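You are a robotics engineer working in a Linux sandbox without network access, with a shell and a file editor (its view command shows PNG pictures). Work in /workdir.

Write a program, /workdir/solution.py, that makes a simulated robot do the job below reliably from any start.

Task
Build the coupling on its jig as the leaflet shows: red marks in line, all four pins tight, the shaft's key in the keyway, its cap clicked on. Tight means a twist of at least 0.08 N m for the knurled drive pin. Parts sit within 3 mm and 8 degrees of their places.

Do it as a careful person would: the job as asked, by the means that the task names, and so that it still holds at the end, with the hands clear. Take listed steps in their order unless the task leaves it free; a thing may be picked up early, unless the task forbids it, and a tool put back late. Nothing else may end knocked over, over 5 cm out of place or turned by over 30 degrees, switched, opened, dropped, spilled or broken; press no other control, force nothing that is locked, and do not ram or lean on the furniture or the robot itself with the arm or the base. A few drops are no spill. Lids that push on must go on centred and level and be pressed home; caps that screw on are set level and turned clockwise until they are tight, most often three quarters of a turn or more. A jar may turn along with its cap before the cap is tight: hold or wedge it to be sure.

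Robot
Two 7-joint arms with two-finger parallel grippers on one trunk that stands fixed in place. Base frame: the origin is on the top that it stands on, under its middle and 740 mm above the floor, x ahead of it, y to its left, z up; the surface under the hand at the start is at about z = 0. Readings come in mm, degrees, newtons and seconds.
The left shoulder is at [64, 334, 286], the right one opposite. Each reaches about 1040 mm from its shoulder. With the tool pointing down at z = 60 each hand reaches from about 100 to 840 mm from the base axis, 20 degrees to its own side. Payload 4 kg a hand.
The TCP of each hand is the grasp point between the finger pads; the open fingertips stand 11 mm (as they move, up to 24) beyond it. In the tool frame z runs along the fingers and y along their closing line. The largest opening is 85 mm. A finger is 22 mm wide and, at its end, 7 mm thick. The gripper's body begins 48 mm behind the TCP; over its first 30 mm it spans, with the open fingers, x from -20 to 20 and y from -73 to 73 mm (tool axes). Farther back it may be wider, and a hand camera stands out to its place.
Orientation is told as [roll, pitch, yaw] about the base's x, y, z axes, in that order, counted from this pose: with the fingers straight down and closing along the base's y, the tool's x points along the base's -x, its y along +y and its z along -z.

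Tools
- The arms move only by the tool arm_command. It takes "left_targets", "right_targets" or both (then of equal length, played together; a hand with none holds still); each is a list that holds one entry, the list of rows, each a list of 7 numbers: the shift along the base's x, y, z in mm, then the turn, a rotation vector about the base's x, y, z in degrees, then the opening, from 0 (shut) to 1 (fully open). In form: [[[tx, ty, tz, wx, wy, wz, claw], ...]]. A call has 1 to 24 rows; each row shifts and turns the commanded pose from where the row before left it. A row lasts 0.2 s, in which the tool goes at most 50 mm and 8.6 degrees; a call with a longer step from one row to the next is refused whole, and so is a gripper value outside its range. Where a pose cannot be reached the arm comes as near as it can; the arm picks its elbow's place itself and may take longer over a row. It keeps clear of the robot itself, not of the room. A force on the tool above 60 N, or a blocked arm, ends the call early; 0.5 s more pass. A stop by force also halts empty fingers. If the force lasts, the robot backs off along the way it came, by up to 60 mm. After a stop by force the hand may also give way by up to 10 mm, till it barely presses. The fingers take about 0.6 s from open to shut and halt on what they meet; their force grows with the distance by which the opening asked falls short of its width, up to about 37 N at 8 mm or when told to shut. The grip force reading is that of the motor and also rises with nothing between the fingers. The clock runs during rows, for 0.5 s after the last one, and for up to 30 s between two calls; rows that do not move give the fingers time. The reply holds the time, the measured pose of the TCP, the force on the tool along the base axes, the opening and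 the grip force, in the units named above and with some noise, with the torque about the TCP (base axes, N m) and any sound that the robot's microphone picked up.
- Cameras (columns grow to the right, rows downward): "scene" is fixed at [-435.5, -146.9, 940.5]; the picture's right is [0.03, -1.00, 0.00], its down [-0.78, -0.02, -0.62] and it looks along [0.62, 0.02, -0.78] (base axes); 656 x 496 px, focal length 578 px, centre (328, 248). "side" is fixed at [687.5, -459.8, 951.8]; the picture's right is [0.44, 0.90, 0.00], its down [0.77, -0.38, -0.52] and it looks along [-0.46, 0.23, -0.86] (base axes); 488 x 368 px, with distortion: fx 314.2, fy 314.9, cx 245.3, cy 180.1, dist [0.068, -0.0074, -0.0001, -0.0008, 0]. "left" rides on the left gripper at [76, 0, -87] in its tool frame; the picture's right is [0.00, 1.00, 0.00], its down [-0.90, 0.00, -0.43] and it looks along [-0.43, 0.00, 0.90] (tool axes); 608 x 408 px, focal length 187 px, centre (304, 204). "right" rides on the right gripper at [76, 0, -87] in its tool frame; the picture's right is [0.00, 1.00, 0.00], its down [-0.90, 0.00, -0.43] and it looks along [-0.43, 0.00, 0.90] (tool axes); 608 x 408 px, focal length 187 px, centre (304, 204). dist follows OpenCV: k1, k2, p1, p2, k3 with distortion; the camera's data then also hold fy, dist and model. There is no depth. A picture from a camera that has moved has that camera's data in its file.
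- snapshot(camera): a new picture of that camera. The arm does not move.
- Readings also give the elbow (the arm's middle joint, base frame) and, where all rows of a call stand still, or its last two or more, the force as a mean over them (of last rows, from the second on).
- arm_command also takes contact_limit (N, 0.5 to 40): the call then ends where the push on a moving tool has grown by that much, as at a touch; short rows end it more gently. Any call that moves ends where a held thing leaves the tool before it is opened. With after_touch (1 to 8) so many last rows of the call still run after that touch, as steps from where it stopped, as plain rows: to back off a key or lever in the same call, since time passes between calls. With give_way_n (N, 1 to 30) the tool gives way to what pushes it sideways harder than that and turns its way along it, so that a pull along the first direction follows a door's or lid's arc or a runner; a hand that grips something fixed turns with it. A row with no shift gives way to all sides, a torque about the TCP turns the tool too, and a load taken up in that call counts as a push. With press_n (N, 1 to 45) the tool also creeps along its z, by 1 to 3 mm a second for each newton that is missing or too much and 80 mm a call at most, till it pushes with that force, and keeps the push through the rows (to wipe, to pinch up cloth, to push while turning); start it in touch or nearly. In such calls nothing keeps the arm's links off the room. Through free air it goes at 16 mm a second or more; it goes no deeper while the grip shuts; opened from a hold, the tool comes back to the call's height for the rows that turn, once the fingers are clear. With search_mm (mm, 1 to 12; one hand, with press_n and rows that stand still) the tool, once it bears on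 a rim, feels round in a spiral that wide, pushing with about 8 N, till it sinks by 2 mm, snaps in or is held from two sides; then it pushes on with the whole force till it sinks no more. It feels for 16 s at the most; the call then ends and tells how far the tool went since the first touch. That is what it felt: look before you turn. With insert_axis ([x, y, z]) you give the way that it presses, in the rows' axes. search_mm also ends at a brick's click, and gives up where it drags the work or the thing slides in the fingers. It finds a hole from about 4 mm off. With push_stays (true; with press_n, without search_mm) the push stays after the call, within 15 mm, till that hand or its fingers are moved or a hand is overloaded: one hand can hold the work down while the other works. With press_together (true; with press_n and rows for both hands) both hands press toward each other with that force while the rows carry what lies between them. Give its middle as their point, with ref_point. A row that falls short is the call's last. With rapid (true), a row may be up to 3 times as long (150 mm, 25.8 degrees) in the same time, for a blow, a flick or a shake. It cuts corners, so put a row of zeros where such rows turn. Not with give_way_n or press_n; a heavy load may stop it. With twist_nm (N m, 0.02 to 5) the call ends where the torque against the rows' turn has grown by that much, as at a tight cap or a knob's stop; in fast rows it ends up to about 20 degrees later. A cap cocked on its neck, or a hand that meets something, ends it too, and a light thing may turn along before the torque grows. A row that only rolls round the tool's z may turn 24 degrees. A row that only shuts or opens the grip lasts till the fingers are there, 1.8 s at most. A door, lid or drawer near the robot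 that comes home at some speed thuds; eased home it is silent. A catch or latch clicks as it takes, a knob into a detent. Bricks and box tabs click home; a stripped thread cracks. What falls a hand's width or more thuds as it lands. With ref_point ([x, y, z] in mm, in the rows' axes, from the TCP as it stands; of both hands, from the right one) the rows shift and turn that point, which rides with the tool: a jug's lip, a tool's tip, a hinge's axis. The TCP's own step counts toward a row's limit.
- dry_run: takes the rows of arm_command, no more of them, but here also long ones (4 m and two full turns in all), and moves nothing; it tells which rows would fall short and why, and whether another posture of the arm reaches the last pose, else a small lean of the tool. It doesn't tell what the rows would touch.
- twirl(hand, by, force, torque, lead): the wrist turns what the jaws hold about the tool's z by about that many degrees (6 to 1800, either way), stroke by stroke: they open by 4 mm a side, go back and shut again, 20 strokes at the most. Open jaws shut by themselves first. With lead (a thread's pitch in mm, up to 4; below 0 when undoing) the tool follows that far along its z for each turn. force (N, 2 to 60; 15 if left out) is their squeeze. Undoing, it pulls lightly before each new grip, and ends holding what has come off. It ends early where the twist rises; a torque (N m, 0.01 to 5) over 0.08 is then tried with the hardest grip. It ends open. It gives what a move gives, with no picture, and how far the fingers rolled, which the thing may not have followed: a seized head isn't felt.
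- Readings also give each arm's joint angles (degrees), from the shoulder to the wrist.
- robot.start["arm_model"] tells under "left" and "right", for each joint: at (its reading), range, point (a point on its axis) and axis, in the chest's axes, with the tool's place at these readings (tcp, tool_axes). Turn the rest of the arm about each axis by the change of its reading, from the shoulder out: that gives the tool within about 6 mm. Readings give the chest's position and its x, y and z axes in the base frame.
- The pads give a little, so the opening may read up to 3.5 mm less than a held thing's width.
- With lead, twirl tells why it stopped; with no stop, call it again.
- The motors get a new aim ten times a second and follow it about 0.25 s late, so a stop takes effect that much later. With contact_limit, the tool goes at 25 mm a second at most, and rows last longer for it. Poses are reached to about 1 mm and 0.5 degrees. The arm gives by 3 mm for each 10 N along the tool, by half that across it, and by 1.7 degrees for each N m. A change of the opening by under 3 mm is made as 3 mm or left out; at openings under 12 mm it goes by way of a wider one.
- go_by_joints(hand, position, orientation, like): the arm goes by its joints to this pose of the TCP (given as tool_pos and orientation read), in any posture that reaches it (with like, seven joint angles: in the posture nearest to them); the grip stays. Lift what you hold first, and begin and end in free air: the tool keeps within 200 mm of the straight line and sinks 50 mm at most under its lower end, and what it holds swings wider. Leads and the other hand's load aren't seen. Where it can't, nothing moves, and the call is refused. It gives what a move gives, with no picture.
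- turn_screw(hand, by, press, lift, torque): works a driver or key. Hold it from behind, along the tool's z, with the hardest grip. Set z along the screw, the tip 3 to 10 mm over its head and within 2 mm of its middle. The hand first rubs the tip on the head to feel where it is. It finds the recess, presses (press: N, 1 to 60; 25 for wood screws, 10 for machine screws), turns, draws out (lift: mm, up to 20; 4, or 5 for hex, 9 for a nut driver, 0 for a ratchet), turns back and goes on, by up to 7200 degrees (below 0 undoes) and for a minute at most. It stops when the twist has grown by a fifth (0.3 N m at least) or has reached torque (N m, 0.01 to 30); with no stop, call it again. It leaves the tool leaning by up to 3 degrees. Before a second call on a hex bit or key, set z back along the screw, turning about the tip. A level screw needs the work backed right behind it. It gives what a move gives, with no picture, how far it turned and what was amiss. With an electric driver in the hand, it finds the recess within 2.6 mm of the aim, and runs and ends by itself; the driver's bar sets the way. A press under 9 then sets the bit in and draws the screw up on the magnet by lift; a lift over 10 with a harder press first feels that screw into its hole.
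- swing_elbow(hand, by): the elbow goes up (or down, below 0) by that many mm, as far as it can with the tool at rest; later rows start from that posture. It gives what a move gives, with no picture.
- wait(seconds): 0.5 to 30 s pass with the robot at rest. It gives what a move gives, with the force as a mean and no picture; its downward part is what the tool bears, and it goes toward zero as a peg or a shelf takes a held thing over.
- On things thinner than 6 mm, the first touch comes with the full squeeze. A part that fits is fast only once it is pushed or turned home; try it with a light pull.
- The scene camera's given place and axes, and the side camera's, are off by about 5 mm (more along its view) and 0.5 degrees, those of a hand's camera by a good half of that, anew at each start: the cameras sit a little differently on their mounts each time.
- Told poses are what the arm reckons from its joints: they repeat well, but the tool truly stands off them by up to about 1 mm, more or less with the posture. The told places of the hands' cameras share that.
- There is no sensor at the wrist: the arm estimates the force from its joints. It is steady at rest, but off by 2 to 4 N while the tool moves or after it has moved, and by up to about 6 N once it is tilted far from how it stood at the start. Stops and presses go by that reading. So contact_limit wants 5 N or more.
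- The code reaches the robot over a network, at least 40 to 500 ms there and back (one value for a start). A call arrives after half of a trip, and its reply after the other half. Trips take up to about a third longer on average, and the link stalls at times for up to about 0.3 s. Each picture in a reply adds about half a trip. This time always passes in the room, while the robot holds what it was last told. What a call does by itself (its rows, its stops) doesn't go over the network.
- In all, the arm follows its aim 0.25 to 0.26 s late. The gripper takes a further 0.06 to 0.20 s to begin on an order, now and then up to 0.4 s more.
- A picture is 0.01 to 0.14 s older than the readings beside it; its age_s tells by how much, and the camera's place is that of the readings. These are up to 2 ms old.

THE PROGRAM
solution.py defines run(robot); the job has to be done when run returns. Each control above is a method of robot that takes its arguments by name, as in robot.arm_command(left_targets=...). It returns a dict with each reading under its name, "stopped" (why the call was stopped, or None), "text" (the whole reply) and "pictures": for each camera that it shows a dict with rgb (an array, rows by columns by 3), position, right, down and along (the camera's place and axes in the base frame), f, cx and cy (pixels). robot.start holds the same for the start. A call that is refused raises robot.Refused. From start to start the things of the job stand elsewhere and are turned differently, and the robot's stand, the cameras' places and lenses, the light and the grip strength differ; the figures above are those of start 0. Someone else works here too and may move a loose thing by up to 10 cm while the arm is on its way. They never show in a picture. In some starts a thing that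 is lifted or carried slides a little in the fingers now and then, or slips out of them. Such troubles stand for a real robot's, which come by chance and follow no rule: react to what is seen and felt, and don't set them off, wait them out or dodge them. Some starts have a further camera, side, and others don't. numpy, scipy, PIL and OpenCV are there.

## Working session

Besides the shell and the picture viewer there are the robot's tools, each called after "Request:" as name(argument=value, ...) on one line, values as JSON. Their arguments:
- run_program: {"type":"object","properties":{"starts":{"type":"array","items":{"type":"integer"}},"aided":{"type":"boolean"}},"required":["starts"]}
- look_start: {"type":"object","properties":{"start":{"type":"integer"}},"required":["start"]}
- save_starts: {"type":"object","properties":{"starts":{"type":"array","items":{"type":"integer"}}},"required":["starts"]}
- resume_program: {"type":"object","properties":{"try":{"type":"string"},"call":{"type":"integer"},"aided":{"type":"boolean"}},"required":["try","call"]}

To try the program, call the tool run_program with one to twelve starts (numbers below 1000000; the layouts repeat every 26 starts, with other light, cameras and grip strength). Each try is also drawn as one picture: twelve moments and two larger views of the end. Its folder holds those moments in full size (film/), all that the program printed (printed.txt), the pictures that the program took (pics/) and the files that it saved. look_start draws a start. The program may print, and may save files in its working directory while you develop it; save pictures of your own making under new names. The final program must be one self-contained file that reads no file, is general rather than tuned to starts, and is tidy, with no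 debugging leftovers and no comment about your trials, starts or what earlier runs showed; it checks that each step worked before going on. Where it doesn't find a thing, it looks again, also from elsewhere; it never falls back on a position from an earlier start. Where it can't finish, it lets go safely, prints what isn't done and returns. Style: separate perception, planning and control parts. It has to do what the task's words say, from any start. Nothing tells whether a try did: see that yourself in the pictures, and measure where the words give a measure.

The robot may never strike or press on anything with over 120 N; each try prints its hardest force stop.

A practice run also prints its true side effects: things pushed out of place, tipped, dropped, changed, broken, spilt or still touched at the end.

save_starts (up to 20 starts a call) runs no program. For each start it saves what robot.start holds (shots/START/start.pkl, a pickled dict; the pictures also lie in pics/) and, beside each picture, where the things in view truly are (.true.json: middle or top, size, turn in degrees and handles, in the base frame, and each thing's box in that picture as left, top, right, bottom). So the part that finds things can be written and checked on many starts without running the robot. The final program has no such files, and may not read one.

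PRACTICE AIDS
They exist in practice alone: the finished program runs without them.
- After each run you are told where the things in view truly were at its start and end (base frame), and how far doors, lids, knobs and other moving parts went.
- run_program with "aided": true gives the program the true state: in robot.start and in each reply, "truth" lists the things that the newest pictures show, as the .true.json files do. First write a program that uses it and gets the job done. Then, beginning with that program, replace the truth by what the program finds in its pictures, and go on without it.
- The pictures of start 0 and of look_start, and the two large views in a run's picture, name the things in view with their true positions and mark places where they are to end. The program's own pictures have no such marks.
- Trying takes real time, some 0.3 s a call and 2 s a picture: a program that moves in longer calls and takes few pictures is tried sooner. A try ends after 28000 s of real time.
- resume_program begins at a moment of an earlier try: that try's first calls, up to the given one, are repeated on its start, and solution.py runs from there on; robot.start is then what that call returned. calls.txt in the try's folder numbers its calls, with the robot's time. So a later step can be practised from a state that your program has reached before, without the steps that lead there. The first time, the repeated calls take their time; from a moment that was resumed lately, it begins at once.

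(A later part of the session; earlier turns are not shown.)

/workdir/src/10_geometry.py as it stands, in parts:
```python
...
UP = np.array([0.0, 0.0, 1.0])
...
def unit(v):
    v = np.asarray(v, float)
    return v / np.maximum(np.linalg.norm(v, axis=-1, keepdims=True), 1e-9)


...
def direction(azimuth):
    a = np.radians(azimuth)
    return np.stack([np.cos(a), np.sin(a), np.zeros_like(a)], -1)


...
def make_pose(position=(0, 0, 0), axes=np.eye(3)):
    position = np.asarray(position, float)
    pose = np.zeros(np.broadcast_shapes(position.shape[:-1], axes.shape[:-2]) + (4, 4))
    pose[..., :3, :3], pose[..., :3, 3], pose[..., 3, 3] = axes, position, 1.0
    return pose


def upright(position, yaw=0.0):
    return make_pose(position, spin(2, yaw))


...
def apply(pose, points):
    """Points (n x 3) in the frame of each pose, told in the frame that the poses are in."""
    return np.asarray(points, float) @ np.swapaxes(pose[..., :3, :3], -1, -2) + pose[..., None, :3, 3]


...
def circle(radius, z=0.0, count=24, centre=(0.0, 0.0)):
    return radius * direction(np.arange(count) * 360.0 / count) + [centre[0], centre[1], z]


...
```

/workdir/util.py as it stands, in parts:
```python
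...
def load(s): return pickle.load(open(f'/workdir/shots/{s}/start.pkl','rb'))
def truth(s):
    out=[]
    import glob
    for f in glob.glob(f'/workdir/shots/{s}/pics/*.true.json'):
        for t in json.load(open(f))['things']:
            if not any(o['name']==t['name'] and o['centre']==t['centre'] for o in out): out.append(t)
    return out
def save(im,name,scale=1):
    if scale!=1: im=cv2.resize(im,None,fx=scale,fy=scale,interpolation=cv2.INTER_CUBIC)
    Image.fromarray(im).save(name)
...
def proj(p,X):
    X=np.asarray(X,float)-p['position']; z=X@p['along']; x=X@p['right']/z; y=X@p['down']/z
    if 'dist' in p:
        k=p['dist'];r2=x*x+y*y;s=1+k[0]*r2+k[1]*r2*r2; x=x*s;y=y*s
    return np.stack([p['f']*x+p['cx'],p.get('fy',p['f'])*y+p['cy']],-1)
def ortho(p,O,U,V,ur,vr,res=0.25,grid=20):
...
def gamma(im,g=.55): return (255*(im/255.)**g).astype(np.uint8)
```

Request:
run_program(starts=[0], aided=true)

```text
start 0: the program ran to its end; ended at 106 s after 26 calls; force stops 0; side effects: none; picture: runs/005_start0/film.png
truly, at the start (base frame, mm): buffer bush middle [101.0, -235.0, 12.0], turned 129.0 degrees; buffer bush middle [178.0, -277.0, 12.0], turned 96.0 degrees; buffer bush middle [496.0, -204.0, 12.0], turned 83.0 degrees; buffer bush middle [475.0, -379.0, 12.0], turned -118.0 degrees; centring spigot middle [11.0, -179.0, 17.0], turned 35.0 degrees; bronze spacer middle [243.0, -33.0, 5.0], turned -54.0 degrees; coupling flange middle [-4.0, 194.0, 15.0], turned 73.0 degrees; keyed shaft middle [180.0, -47.0, 38.0], turned 50.0 degrees; shaft cap middle [184.0, 48.0, 9.0], turned 22.0 degrees; knurled drive pin middle [438.0, -160.0, 9.0], turned 92.0 degrees; knurled drive pin middle [190.0, -140.0, 15.0], turned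 111.0 degrees; knurled drive pin middle [529.0, -483.0, 9.0], turned 51.0 degrees; knurled drive pin middle [360.0, -299.0, 9.0], turned 156.0 degrees; leaflet middle [531.0, -36.0, 133.0], turned -43.0 degrees
truly, at the end (base frame, mm): buffer bush middle [101.0, -235.0, 12.0], turned 129.0 degrees; buffer bush middle [178.0, -277.0, 12.0], turned 96.0 degrees; buffer bush middle [496.0, -204.0, 12.0], turned 83.0 degrees; buffer bush middle [475.0, -379.0, 12.0], turned -118.0 degrees; centring spigot middle [11.0, -179.0, 17.0], turned 35.0 degrees; bronze spacer middle [243.0, -33.0, 5.0], turned -54.0 degrees; coupling flange middle [-4.0, 194.0, 15.0], turned 73.0 degrees; keyed shaft middle [180.0, -47.0, 38.0], turned 50.0 degrees; shaft cap middle [184.0, 48.0, 9.0], turned 22.0 degrees; knurled drive pin middle [438.0, -160.0, 9.0], turned 92.0 degrees; knurled drive pin middle [190.0, -140.0, 15.0], turned 111.0 degrees; knurled drive pin middle [529.0, -483.0, 9.0], turned 51.0 degrees; knurled drive pin middle [360.0, -299.0, 9.0], turned 156.0 degrees; buffer box middle [219.0, 417.0, 26.0], turned -37.0 degrees
.2 -39.9] got [69.6, 39.5, -0.3, 83.3, 0.0, 57.0, -39.6] maxd 95 dt 6.1
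go 22.3 None [254.3, -218.1, 129.9] [0.0, 0.0, -120.1] [1.5, 0.2, -1.1] [0.22, 0.21, -0.12] 85.2 0.1 []
   like [  70.3   45.6    0.    71.     0.    63.4 -130.3] got [71.2, 45.5, 1.7, 71.1, -1.3, 63.4, -129.4] maxd 91 dt 5.8
go 24.3 None [254.4, -218.2, 230.8] [0.0, 0.0, -120.1] [1.4, -3.5, -2.8] [0.73, 0.33, -0.22] 85.2 0.0 []
   like [  70.3   40.7    0.    61.3    0.    78.  -130.3] got [71.4, 40.6, 2.2, 61.3, -1.5, 78.1, -129.3] maxd 15 dt 2.0
go 34.9 None [289.4, -157.9, 229.8] [-0.1, 0.0, 60.1] [2.5, -1.2, -1.8] [0.28, 0.25, -0.01] 85.2 0.0 []
   like [64.7 34.5  0.  72.6  0.  72.8 55.3] got [63.4, 34.6, -2.4, 72.6, 1.5, 72.7, 54.1] maxd 185 dt 10.6
go 41.5 None [209.0, -124.2, 170.3] [-0.2, -45.2, -44.6] [2.1, -2.0, 2.2] [0.78, 0.07, -0.2] 85.2 0.1 []
   like [ 91.1  23.1   0.  131.5 105.3  31.9  35.9] got [90.0, 23.2, -1.5, 131.5, 105.4, 32.7, 35.6] maxd 104 dt 6.6
go 43.9 None [194.8, -110.1, 110.0] [0.2, -44.9, -45.2] [3.0, -2.8, 2.1] [0.57, 0.27, -0.1] 85.2 0.0 []
   like [ 94.   33.1   0.  136.5 121.7  38.8  12.5] got [91.3, 33.2, -3.4, 136.3, 120.4, 40.3, 14.4] maxd 23 dt 2.4
go 53.0 None [249.9, -60.2, 199.5] [0.2, -0.1, -44.8] [0.8, -2.4, -1.6] [0.47, 0.19, 0.0] 85.2 0.1 []
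   like [ 63.9  23.1   0.   98.2   0.   58.7 161.1] got [63.6, 23.2, -0.7, 98.2, 0.6, 58.6, 160.3] maxd 147 dt 9.1
go 68.2 None [179.9, -46.9, 110.4] [0.0, -0.1, -130.0] [2.1, 1.1, -2.4] [-0.03, 0.1, 0.1] 85.2 0.0 []
   like [  72.2   27.3    0.   112.5    0.    40.2 -122.2] got [72.9, 27.2, 1.0, 112.6, -0.8, 40.1, -121.3] maxd 282 dt 15.2
go 82.9 None [180.3, -47.0, 110.0] [-0.3, 0.0, -40.2] [1.6, -1.7, -1.1] [0.4, 0.24, -0.07] 85.2 0.1 []
   like [ 72.2  27.3   0.  112.5   0.   40.2 147.8] got [70.1, 27.3, -2.6, 112.6, 1.5, 39.9, 146.7] maxd 269 dt 14.7
go 85.3 None [249.8, -60.3, 199.7] [0.0, 0.0, -45.0] [3.0, 0.2, -1.3] [-0.03, 0.42, 0.0] 85.2 0.2 []
   like [ 63.9  23.1   0.   98.2   0.   58.7 161.1] got [64.5, 23.1, 0.8, 98.2, -0.4, 58.7, 161.5] maxd 19 dt 2.4
go 96.4 None [200.3, 150.3, 260.5] [0.2, -10.2, 179.8] [1.4, -0.9, -1.3] [0.21, 0.14, -0.14] 85.2 0.0 []
   like [ 42.6  -2.2   0.  118.9  -7.2  70.8 -39.8] got [50.5, -2.5, 8.0, 119.1, -7.0, 70.9, -39.7] maxd 201 dt 11.1
go 106.0 None [20.2, 139.7, 100.0] [0.0, 20.1, -59.8] [1.5, -1.6, -2.0] [0.46, 0.13, 0.0] 85.2 0.1 []
   like [ 54.4  28.3 -42.9 133.4  10.6  42.2 134.6] got [52.4, 29.4, -45.8, 133.3, 12.7, 42.6, 132.0] maxd 174 dt 9.6
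```

```bash
cd /workdir; python3 -c "
from util import *
o=pickle.load(open('runs/005_start0/out.pkl','rb'))
ims=[]
for k,O in ((0,[272,-188,60]),(2,[272,-188,60]),(6,[272,-188,60]),(7,[272,-188,50]),(8,[180,-47,30]),(10,[-4,194,20])):
    p=o[k][1];c=proj(p,O).astype(int);x=np.clip(c[0]-105,0,398);y=np.clip(c[1]-105,0,198)
    ims.append(cv2.resize(p['rgb'][y:y+210,x:x+210],None,fx=3,fy=3,interpolation=cv2.INTER_CUBIC))
save(np.vstack([np.hstack(ims[:3]),np.hstack(ims[3:])]),'tmp/a.png')
"
```

```text
(no output)
```

View /workdir/tmp/a.png

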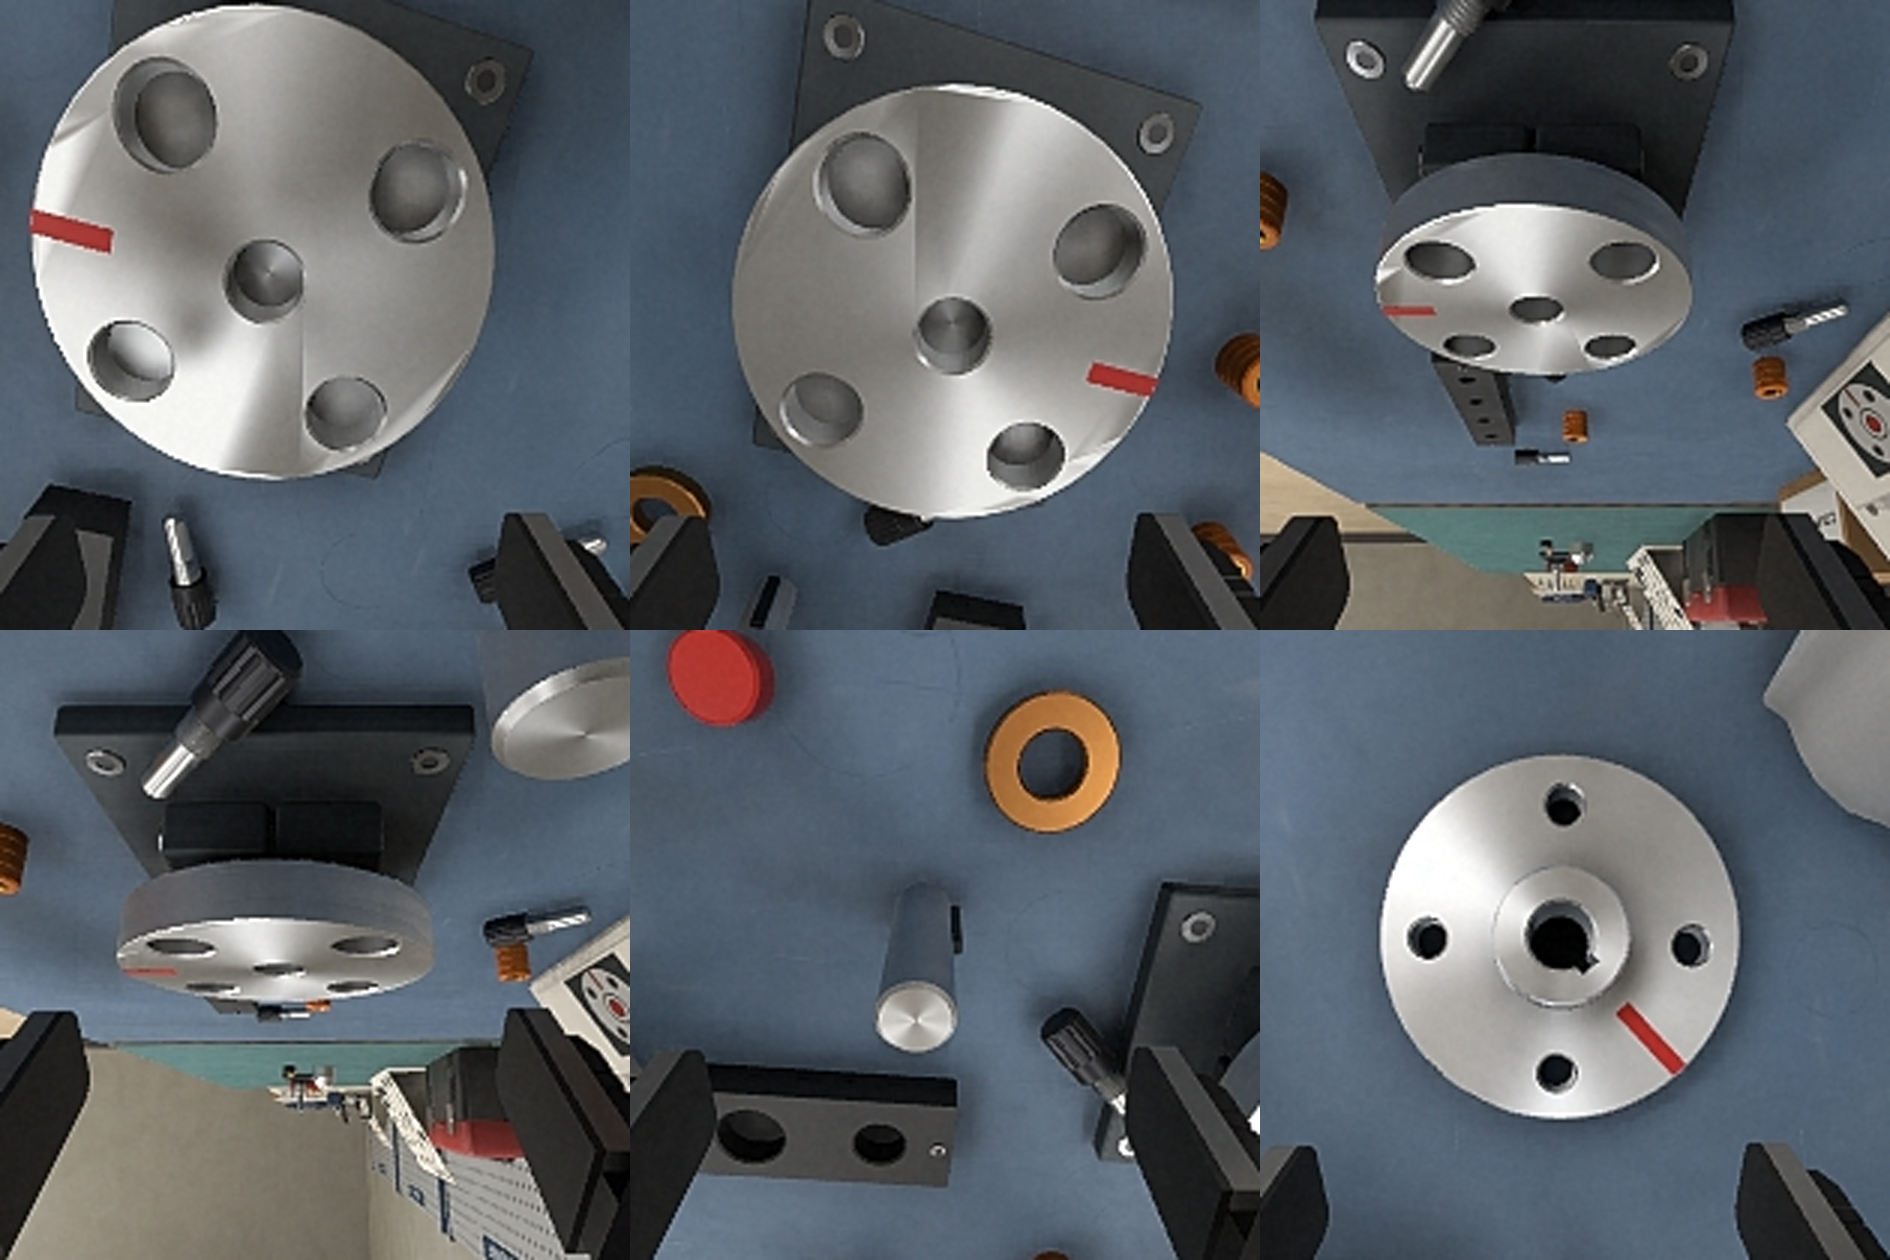

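```bash
cd /workdir; cat > tmp/ba.py <<'E'
import sys; sys.path.insert(0,'/workdir')
from util import *
exec(open('src/10_geometry.py').read())
np.set_printoptions(precision=2,suppress=True)
o=pickle.load(open('runs/005_start0/out.pkl','rb'))
P=[o[k][1] for k in range(8)]
def cam(p,c):
    T=make_pose(p['position'],np.array([p['right'],p['down'],p['along']]).T)
    return T@make_pose(c[:3],Rotation.from_rotvec(c[3:6],degrees=True).as_matrix())
def pr(p,T,X):
    Y=(X-T[:3,3])@T[:3,:3];return Y[...,:2]/Y[...,2:]*p['f']+[p['cx']-.5,p['cy']-.5]
def pts(x,dz=0):
    X,Y,yaw,H,Rr,Rb,rp,rc=x[6:14]
    A=[circle(Rr,H,120)]+[circle(rp,H,30,direction(45+90*k)*Rb) for k in range(4)]+[circle(rc,H,30)]
    t=np.vstack([np.cross(UP,circle(1,0,len(a))) for a in A]);T=upright((X,Y,0),yaw)
    return apply(T,np.vstack(A)),t@T[:3,:3].T
x=np.array([0,0,0,0,0,0,272,-188,-132,58,60,42,12,10.5])
for rng in (10,8,6,4,3,2,2,1.5,1.5):
    obs=[]
    for p in P:
        T=cam(p,x);X,t=pts(x);u=pr(p,T,X);d=unit(pr(p,T,X+t*.1)-u);n=d[:,::-1]*[1,-1]
        s=np.arange(-rng-1,rng+1.01,.25);g=(u[:,None]+s[None,:,None]*n[:,None]).astype(np.float32)
        im=cv2.GaussianBlur(p['rgb'].astype(np.float32),(0,0),.6)
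        pf=cv2.remap(im,g[...,0],g[...,1],cv2.INTER_CUBIC);gr=np.linalg.norm(pf[:,4:]-pf[:,:-4],axis=-1);k=gr.argmax(1)
        obs.append((u+n*s[2:-2][k][:,None],n,np.clip(gr.max(1)/30,0,1)))
    def res(x):
        X,_=pts(x);return np.concatenate([((pr(p,cam(p,x),X)-m)*n).sum(1)*w for p,(m,n,w) in zip(P,obs)]+[x[:3]/3,x[3:6]/.3])
    r=least_squares(res,x,loss='cauchy',f_scale=max(rng/6,.3));x=r.x;print(x,np.median(np.abs(r.fun)))
np.save('tmp/cal0.npy',x)
ims=[]
def fix(p):
    T=cam(p,x);return dict(p,position=T[:3,3],right=T[:3,0],down=T[:3,1],along=T[:3,2])
Jp=upright((x[6],x[7],0),x[8])
for k in (0,2): ims.append(ortho(fix(P[k]),[x[6],x[7],x[9]],Jp[:3,0],-Jp[:3,1],(-70,70),(-70,70),.22,10))
ims.append(ortho(fix(o[10][1]),[-4,194,12],[1,0,0],[0,-1,0],(-70,70),(-70,70),.22,10))
ims.append(ortho(fix(o[10][1]),[-4,194,30],[1,0,0],[0,-1,0],(-70,70),(-70,70),.22,10))
ims.append(ortho(fix(o[2][1]),[438,-160,8.5],[1,0,0],[0,-1,0],(-35,35),(-35,35),.11,5))
ims.append(ortho(fix(o[5][1]),[x[6],x[7],10],Jp[:3,0],-Jp[:3,1],(-140,140),(-140,140),.44,20))
save(np.vstack([np.hstack(ims[:3]),np.hstack(ims[3:])]),'tmp/a.png')
E
python3 tmp/ba.py
```

```text
[   8.56   -0.67    4.62   -0.92   -3.16    7.63  263.8  -189.3  -142.78
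   63.46   58.85   44.7    10.51    7.74] 2.256670094758232
[   7.08    1.37    6.97   -0.02   -1.24    3.64  261.63 -190.18 -138.71
   62.71   59.58   44.15   11.66   10.12] 0.43881843916481467
[   4.92    1.03    6.4    -0.01    0.21    0.59  261.7  -190.73 -135.36
   62.5    59.86   44.22   11.9    10.5 ] 0.30060850021594243
[   4.78    1.04    6.09   -0.01    0.32    0.35  261.7  -190.76 -135.09
   62.49   60.     44.23   11.93   10.55] 0.25266363173565803
[   4.81    1.11    6.11    0.01    0.31    0.33  261.7  -190.75 -135.06
   62.55   59.98   44.2    11.94   10.58] 0.24640806256920894
[   4.82    1.11    6.15    0.01    0.31    0.33  261.7  -190.74 -135.06
   62.6    59.96   44.16   11.96   10.62] 0.24201652587699835
[   4.85    1.15    6.16    0.02    0.3     0.35  261.7  -190.74 -135.09
   62.59   59.96   44.15   11.96   10.64] 0.24816965026592347
[   4.85    1.14    6.21    0.02    0.3     0.33  261.7  -190.74 -135.07
   62.6    59.94   44.14   11.96   10.59] 0.2475954759741955
[   4.86    1.17    6.16    0.03    0.29    0.37  261.69 -190.73 -135.11
   62.59   59.96   44.16   11.96   10.61] 0.24739120929929476
```

View /workdir/tmp/a.png

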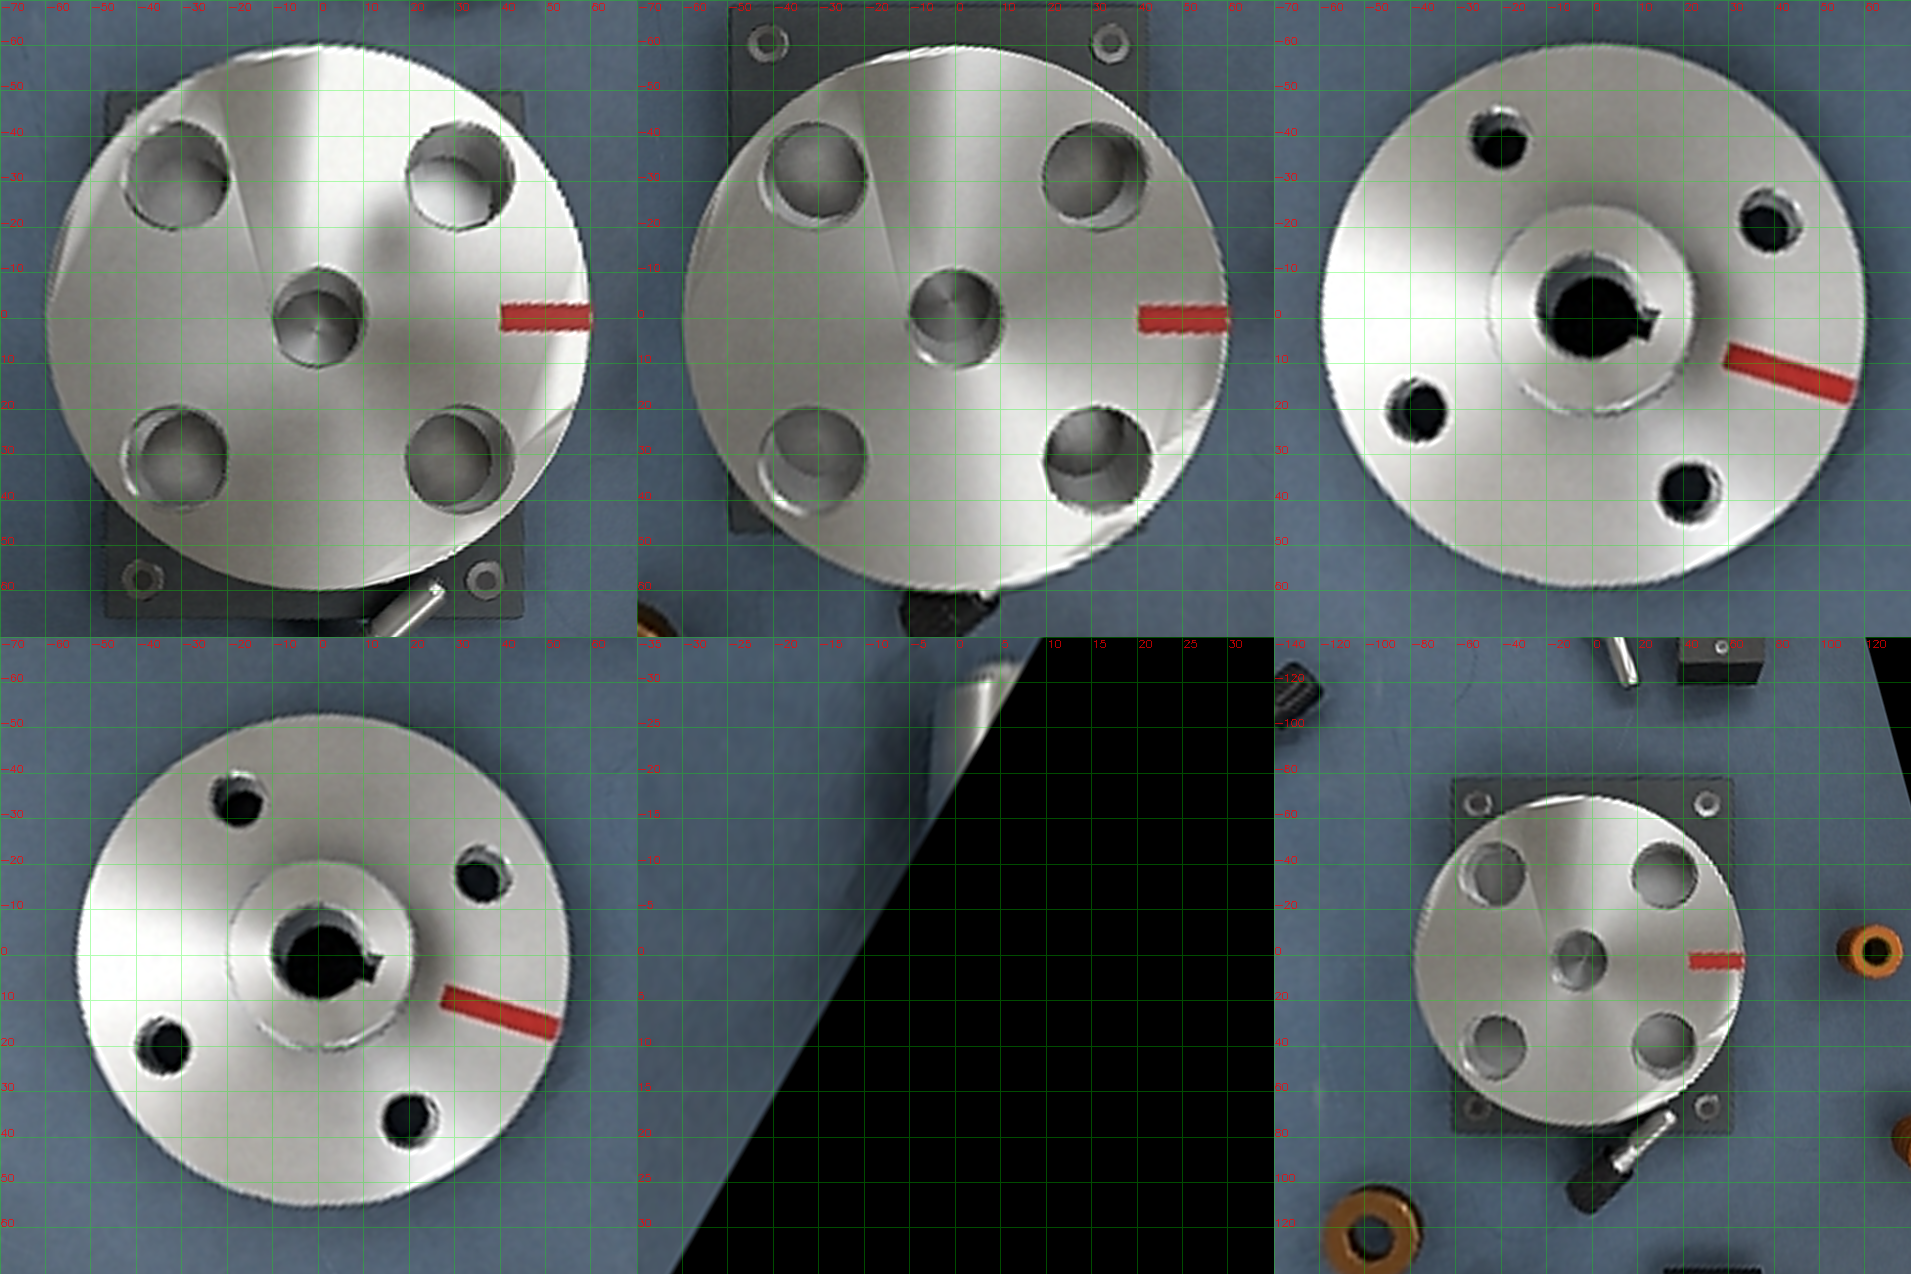

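```bash
cd /workdir; cat > tmp/col.py <<'E'
import sys; sys.path.insert(0,'/workdir')
from util import *
import os
np.set_printoptions(precision=2,suppress=True,linewidth=200)
S=[s for s in range(26) if os.path.exists(f'shots/{s}/start.pkl')]
rows={}
for s in S:
    d=load(s);T=truth(s)
    for c,p in d['pictures'].items():
        im=p['rgb'].astype(np.float32);L=np.log(im+6)
        b=L[...,2]-L[...,0];g=L[...,1]-L[...,0]
        m=(b>.22)&(L[...,2]-L[...,1]>.08)&(im.mean(-1)>45)
        t=np.median(L[m],0);rows.setdefault('table',[]).append([*np.exp(t)-6,t[2]-t[0],t[2]-t[1],m.mean(),*np.percentile(b[m],[5,95])-(t[2]-t[0]),*np.percentile(L[m].mean(1),[2,98])-t.mean()])
        if c=='scene' or c=='side': continue
        for o in json.load(open(f'shots/{s}/pics/000_{c}.true.json'))['things']:
            x0,y0,x1,y1=o['box']
            if o['name'] in('leaflet',) or x1-x0<4 or y1-y0<4: continue
            Q=(L[max(y0,0):y1,max(x0,0):x1]-t).reshape(-1,3);w=Q[:,0]-Q[:,2]
            k=w>=np.percentile(w,70);Q=Q[k]
            rows.setdefault(o['name'],[]).append([np.median(Q[:,0]-Q[:,2]),np.median(Q[:,0]-Q[:,1]),np.median(Q.mean(1))])
for k,v in rows.items():
    print(k,len(v));print(np.percentile(v,[0,10,50,90,100],axis=0).T)
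E
python3 tmp/col.py; python3 -c "
from util import *
ims=[load(s)['pictures'][c]['rgb'] for s,c in ((1,'right'),(2,'right'),(4,'left'),(6,'left'),(11,'right'),(13,'left'),(14,'right'),(17,'left'),(20,'left'),(21,'left'),(22,'right'),(24,'left'))]
save(np.vstack([np.hstack(ims[k:k+3]) for k in (0,3,6,9)]),'tmp/a.png',1)"
```

```text
Traceback (most recent call last):
  File "/workdir/tmp/col.py", line 16, in <module>
    x0,y0,x1,y1=o['box']
                ~^^^^^^^
KeyError: 'box'
```

View /workdir/tmp/a.png

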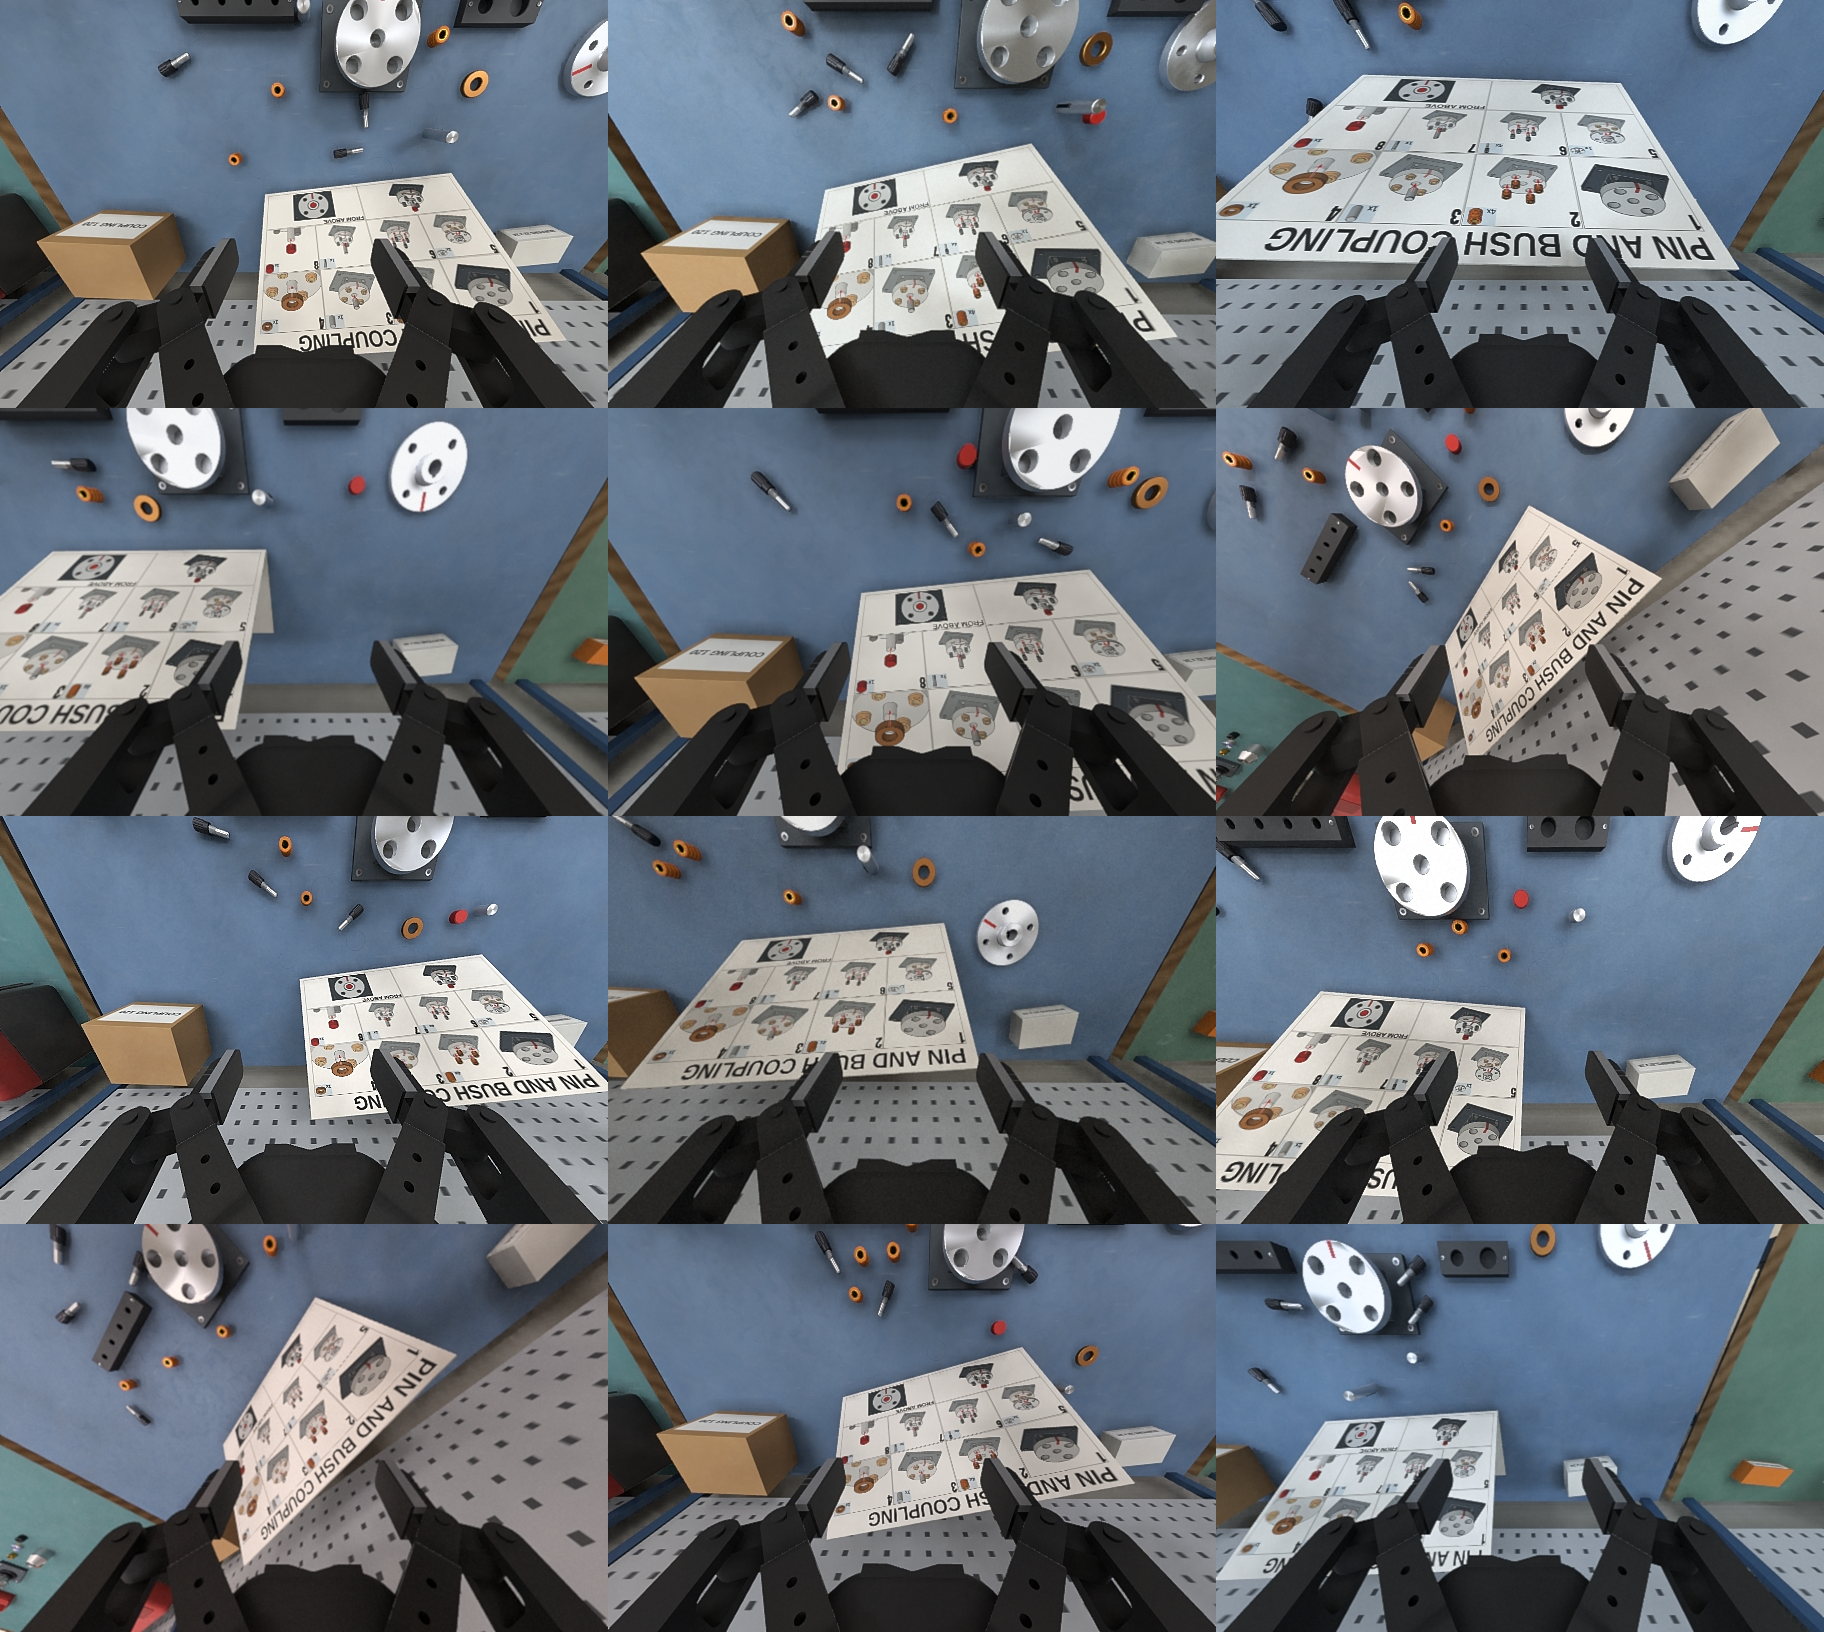

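```bash
cd /workdir; sed -i "s/x0,y0,x1,y1=o\['box'\]/x0,y0,x1,y1=o.get('box',[0,0,0,0])/" tmp/col.py; python3 tmp/col.py
```

```text
table 100
[[ 69.    81.9   92.   106.1  124.  ]
 [ 78.    99.9  113.   127.1  153.  ]
 [ 89.   120.   136.5  152.   178.  ]
 [  0.24   0.28   0.36   0.44   0.51]
 [  0.12   0.14   0.18   0.22   0.25]
 [  0.05   0.25   0.35   0.41   0.49]
 [ -0.25  -0.12  -0.06  -0.04  -0.02]
 [  0.01   0.03   0.04   0.06   0.19]
 [ -0.86  -0.71  -0.57  -0.39  -0.25]
 [  0.09   0.11   0.16   0.24   0.43]]
buffer bush 156
[[ 0.96  1.48  1.72  1.93  2.11]
 [ 0.53  0.64  0.74  0.8   0.84]
 [-1.21 -0.95 -0.66 -0.37 -0.18]]
knurled drive pin 153
[[ 0.21  0.25  0.29  0.34  0.43]
 [ 0.13  0.14  0.16  0.19  0.21]
 [-1.43 -0.51 -0.2   0.02  0.64]]
bronze spacer 39
[[ 0.77  1.22  1.31  1.4   1.43]
 [ 0.33  0.52  0.57  0.6   0.61]
 [-0.82 -0.58 -0.14  0.19  0.33]]
centring spigot 20
[[ 0.06  0.32  0.35  0.38  0.42]
 [ 0.03  0.16  0.18  0.2   0.21]
 [-0.51 -0.07  0.47  0.68  0.77]]
coupling flange 27
[[ 0.14  0.31  0.35  0.39  0.47]
 [ 0.08  0.16  0.18  0.2   0.23]
 [-0.18  0.16  0.55  0.76  0.87]]
keyed shaft 27
[[ 0.05  0.12  0.31  0.38  0.41]
 [ 0.03  0.08  0.16  0.19  0.2 ]
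 [-0.22 -0.17  0.17  0.67  0.78]]
buffer box 12
[[0.4  0.41 0.42 0.43 0.44]
 [0.19 0.19 0.2  0.21 0.21]
 [0.18 0.33 0.5  0.54 0.67]]
shaft cap 28
[[ 1.04  1.26  1.45  1.79  1.82]
 [ 0.95  1.07  1.23  1.49  1.54]
 [-1.22 -0.93 -0.32 -0.14 -0.01]]
coupling carton 8
[[ 0.9   0.9   0.93  0.97  1.  ]
 [ 0.4   0.41  0.42  0.44  0.45]
 [-0.64 -0.57 -0.15  0.1   0.1 ]]
```

```bash
cd /workdir; cat >> tmp/ba.py <<'E'
o3=pickle.load(open('runs/003_start0/out.pkl','rb'))
a=fix(o3[3]['pictures']['left']);b=fix(o[8][1]);c=fix(o3[4]['pictures']['left'])
ims=[ortho(dict(a,rgb=gamma(a['rgb'])),[x[6],x[7],z],Jp[:3,0],-Jp[:3,1],(-20,130),(-320,-70),.4,10) for z in (0,22,26)]
ims+=[ortho(dict(b,rgb=gamma(b['rgb'])),[x[6],x[7],z],Jp[:3,0],-Jp[:3,1],(-20,130),(70,320),.4,10) for z in (0,14)]
top=np.hstack(ims)
P0=np.array([190,-140,15.]);u=direction(111.);u=u*np.cos(np.radians(12))-UP*np.sin(np.radians(12));v=unit(np.cross(UP,u))
i2=[ortho(dict(p,rgb=gamma(p['rgb'])),P0,u,v,(-37,38),(-20,20),.08,5) for p in (fix(o[7][1]),c)]
i3=[ortho(dict(p,rgb=gamma(p['rgb'])),[180,-47,0],-UP,unit(np.cross(UP,p['position']-[180,-47,0])),(-75,0),(-20,20),.08,5) for p in (fix(o[9][1]),c)]
W=top.shape[1]
f=lambda im: cv2.resize(im,(W,im.shape[0]))
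save(np.vstack([top,f(np.hstack(i2)),f(np.hstack(i3))]),'tmp/a.png')
E
python3 tmp/ba.py >/dev/null
```

```text
(no output)
```

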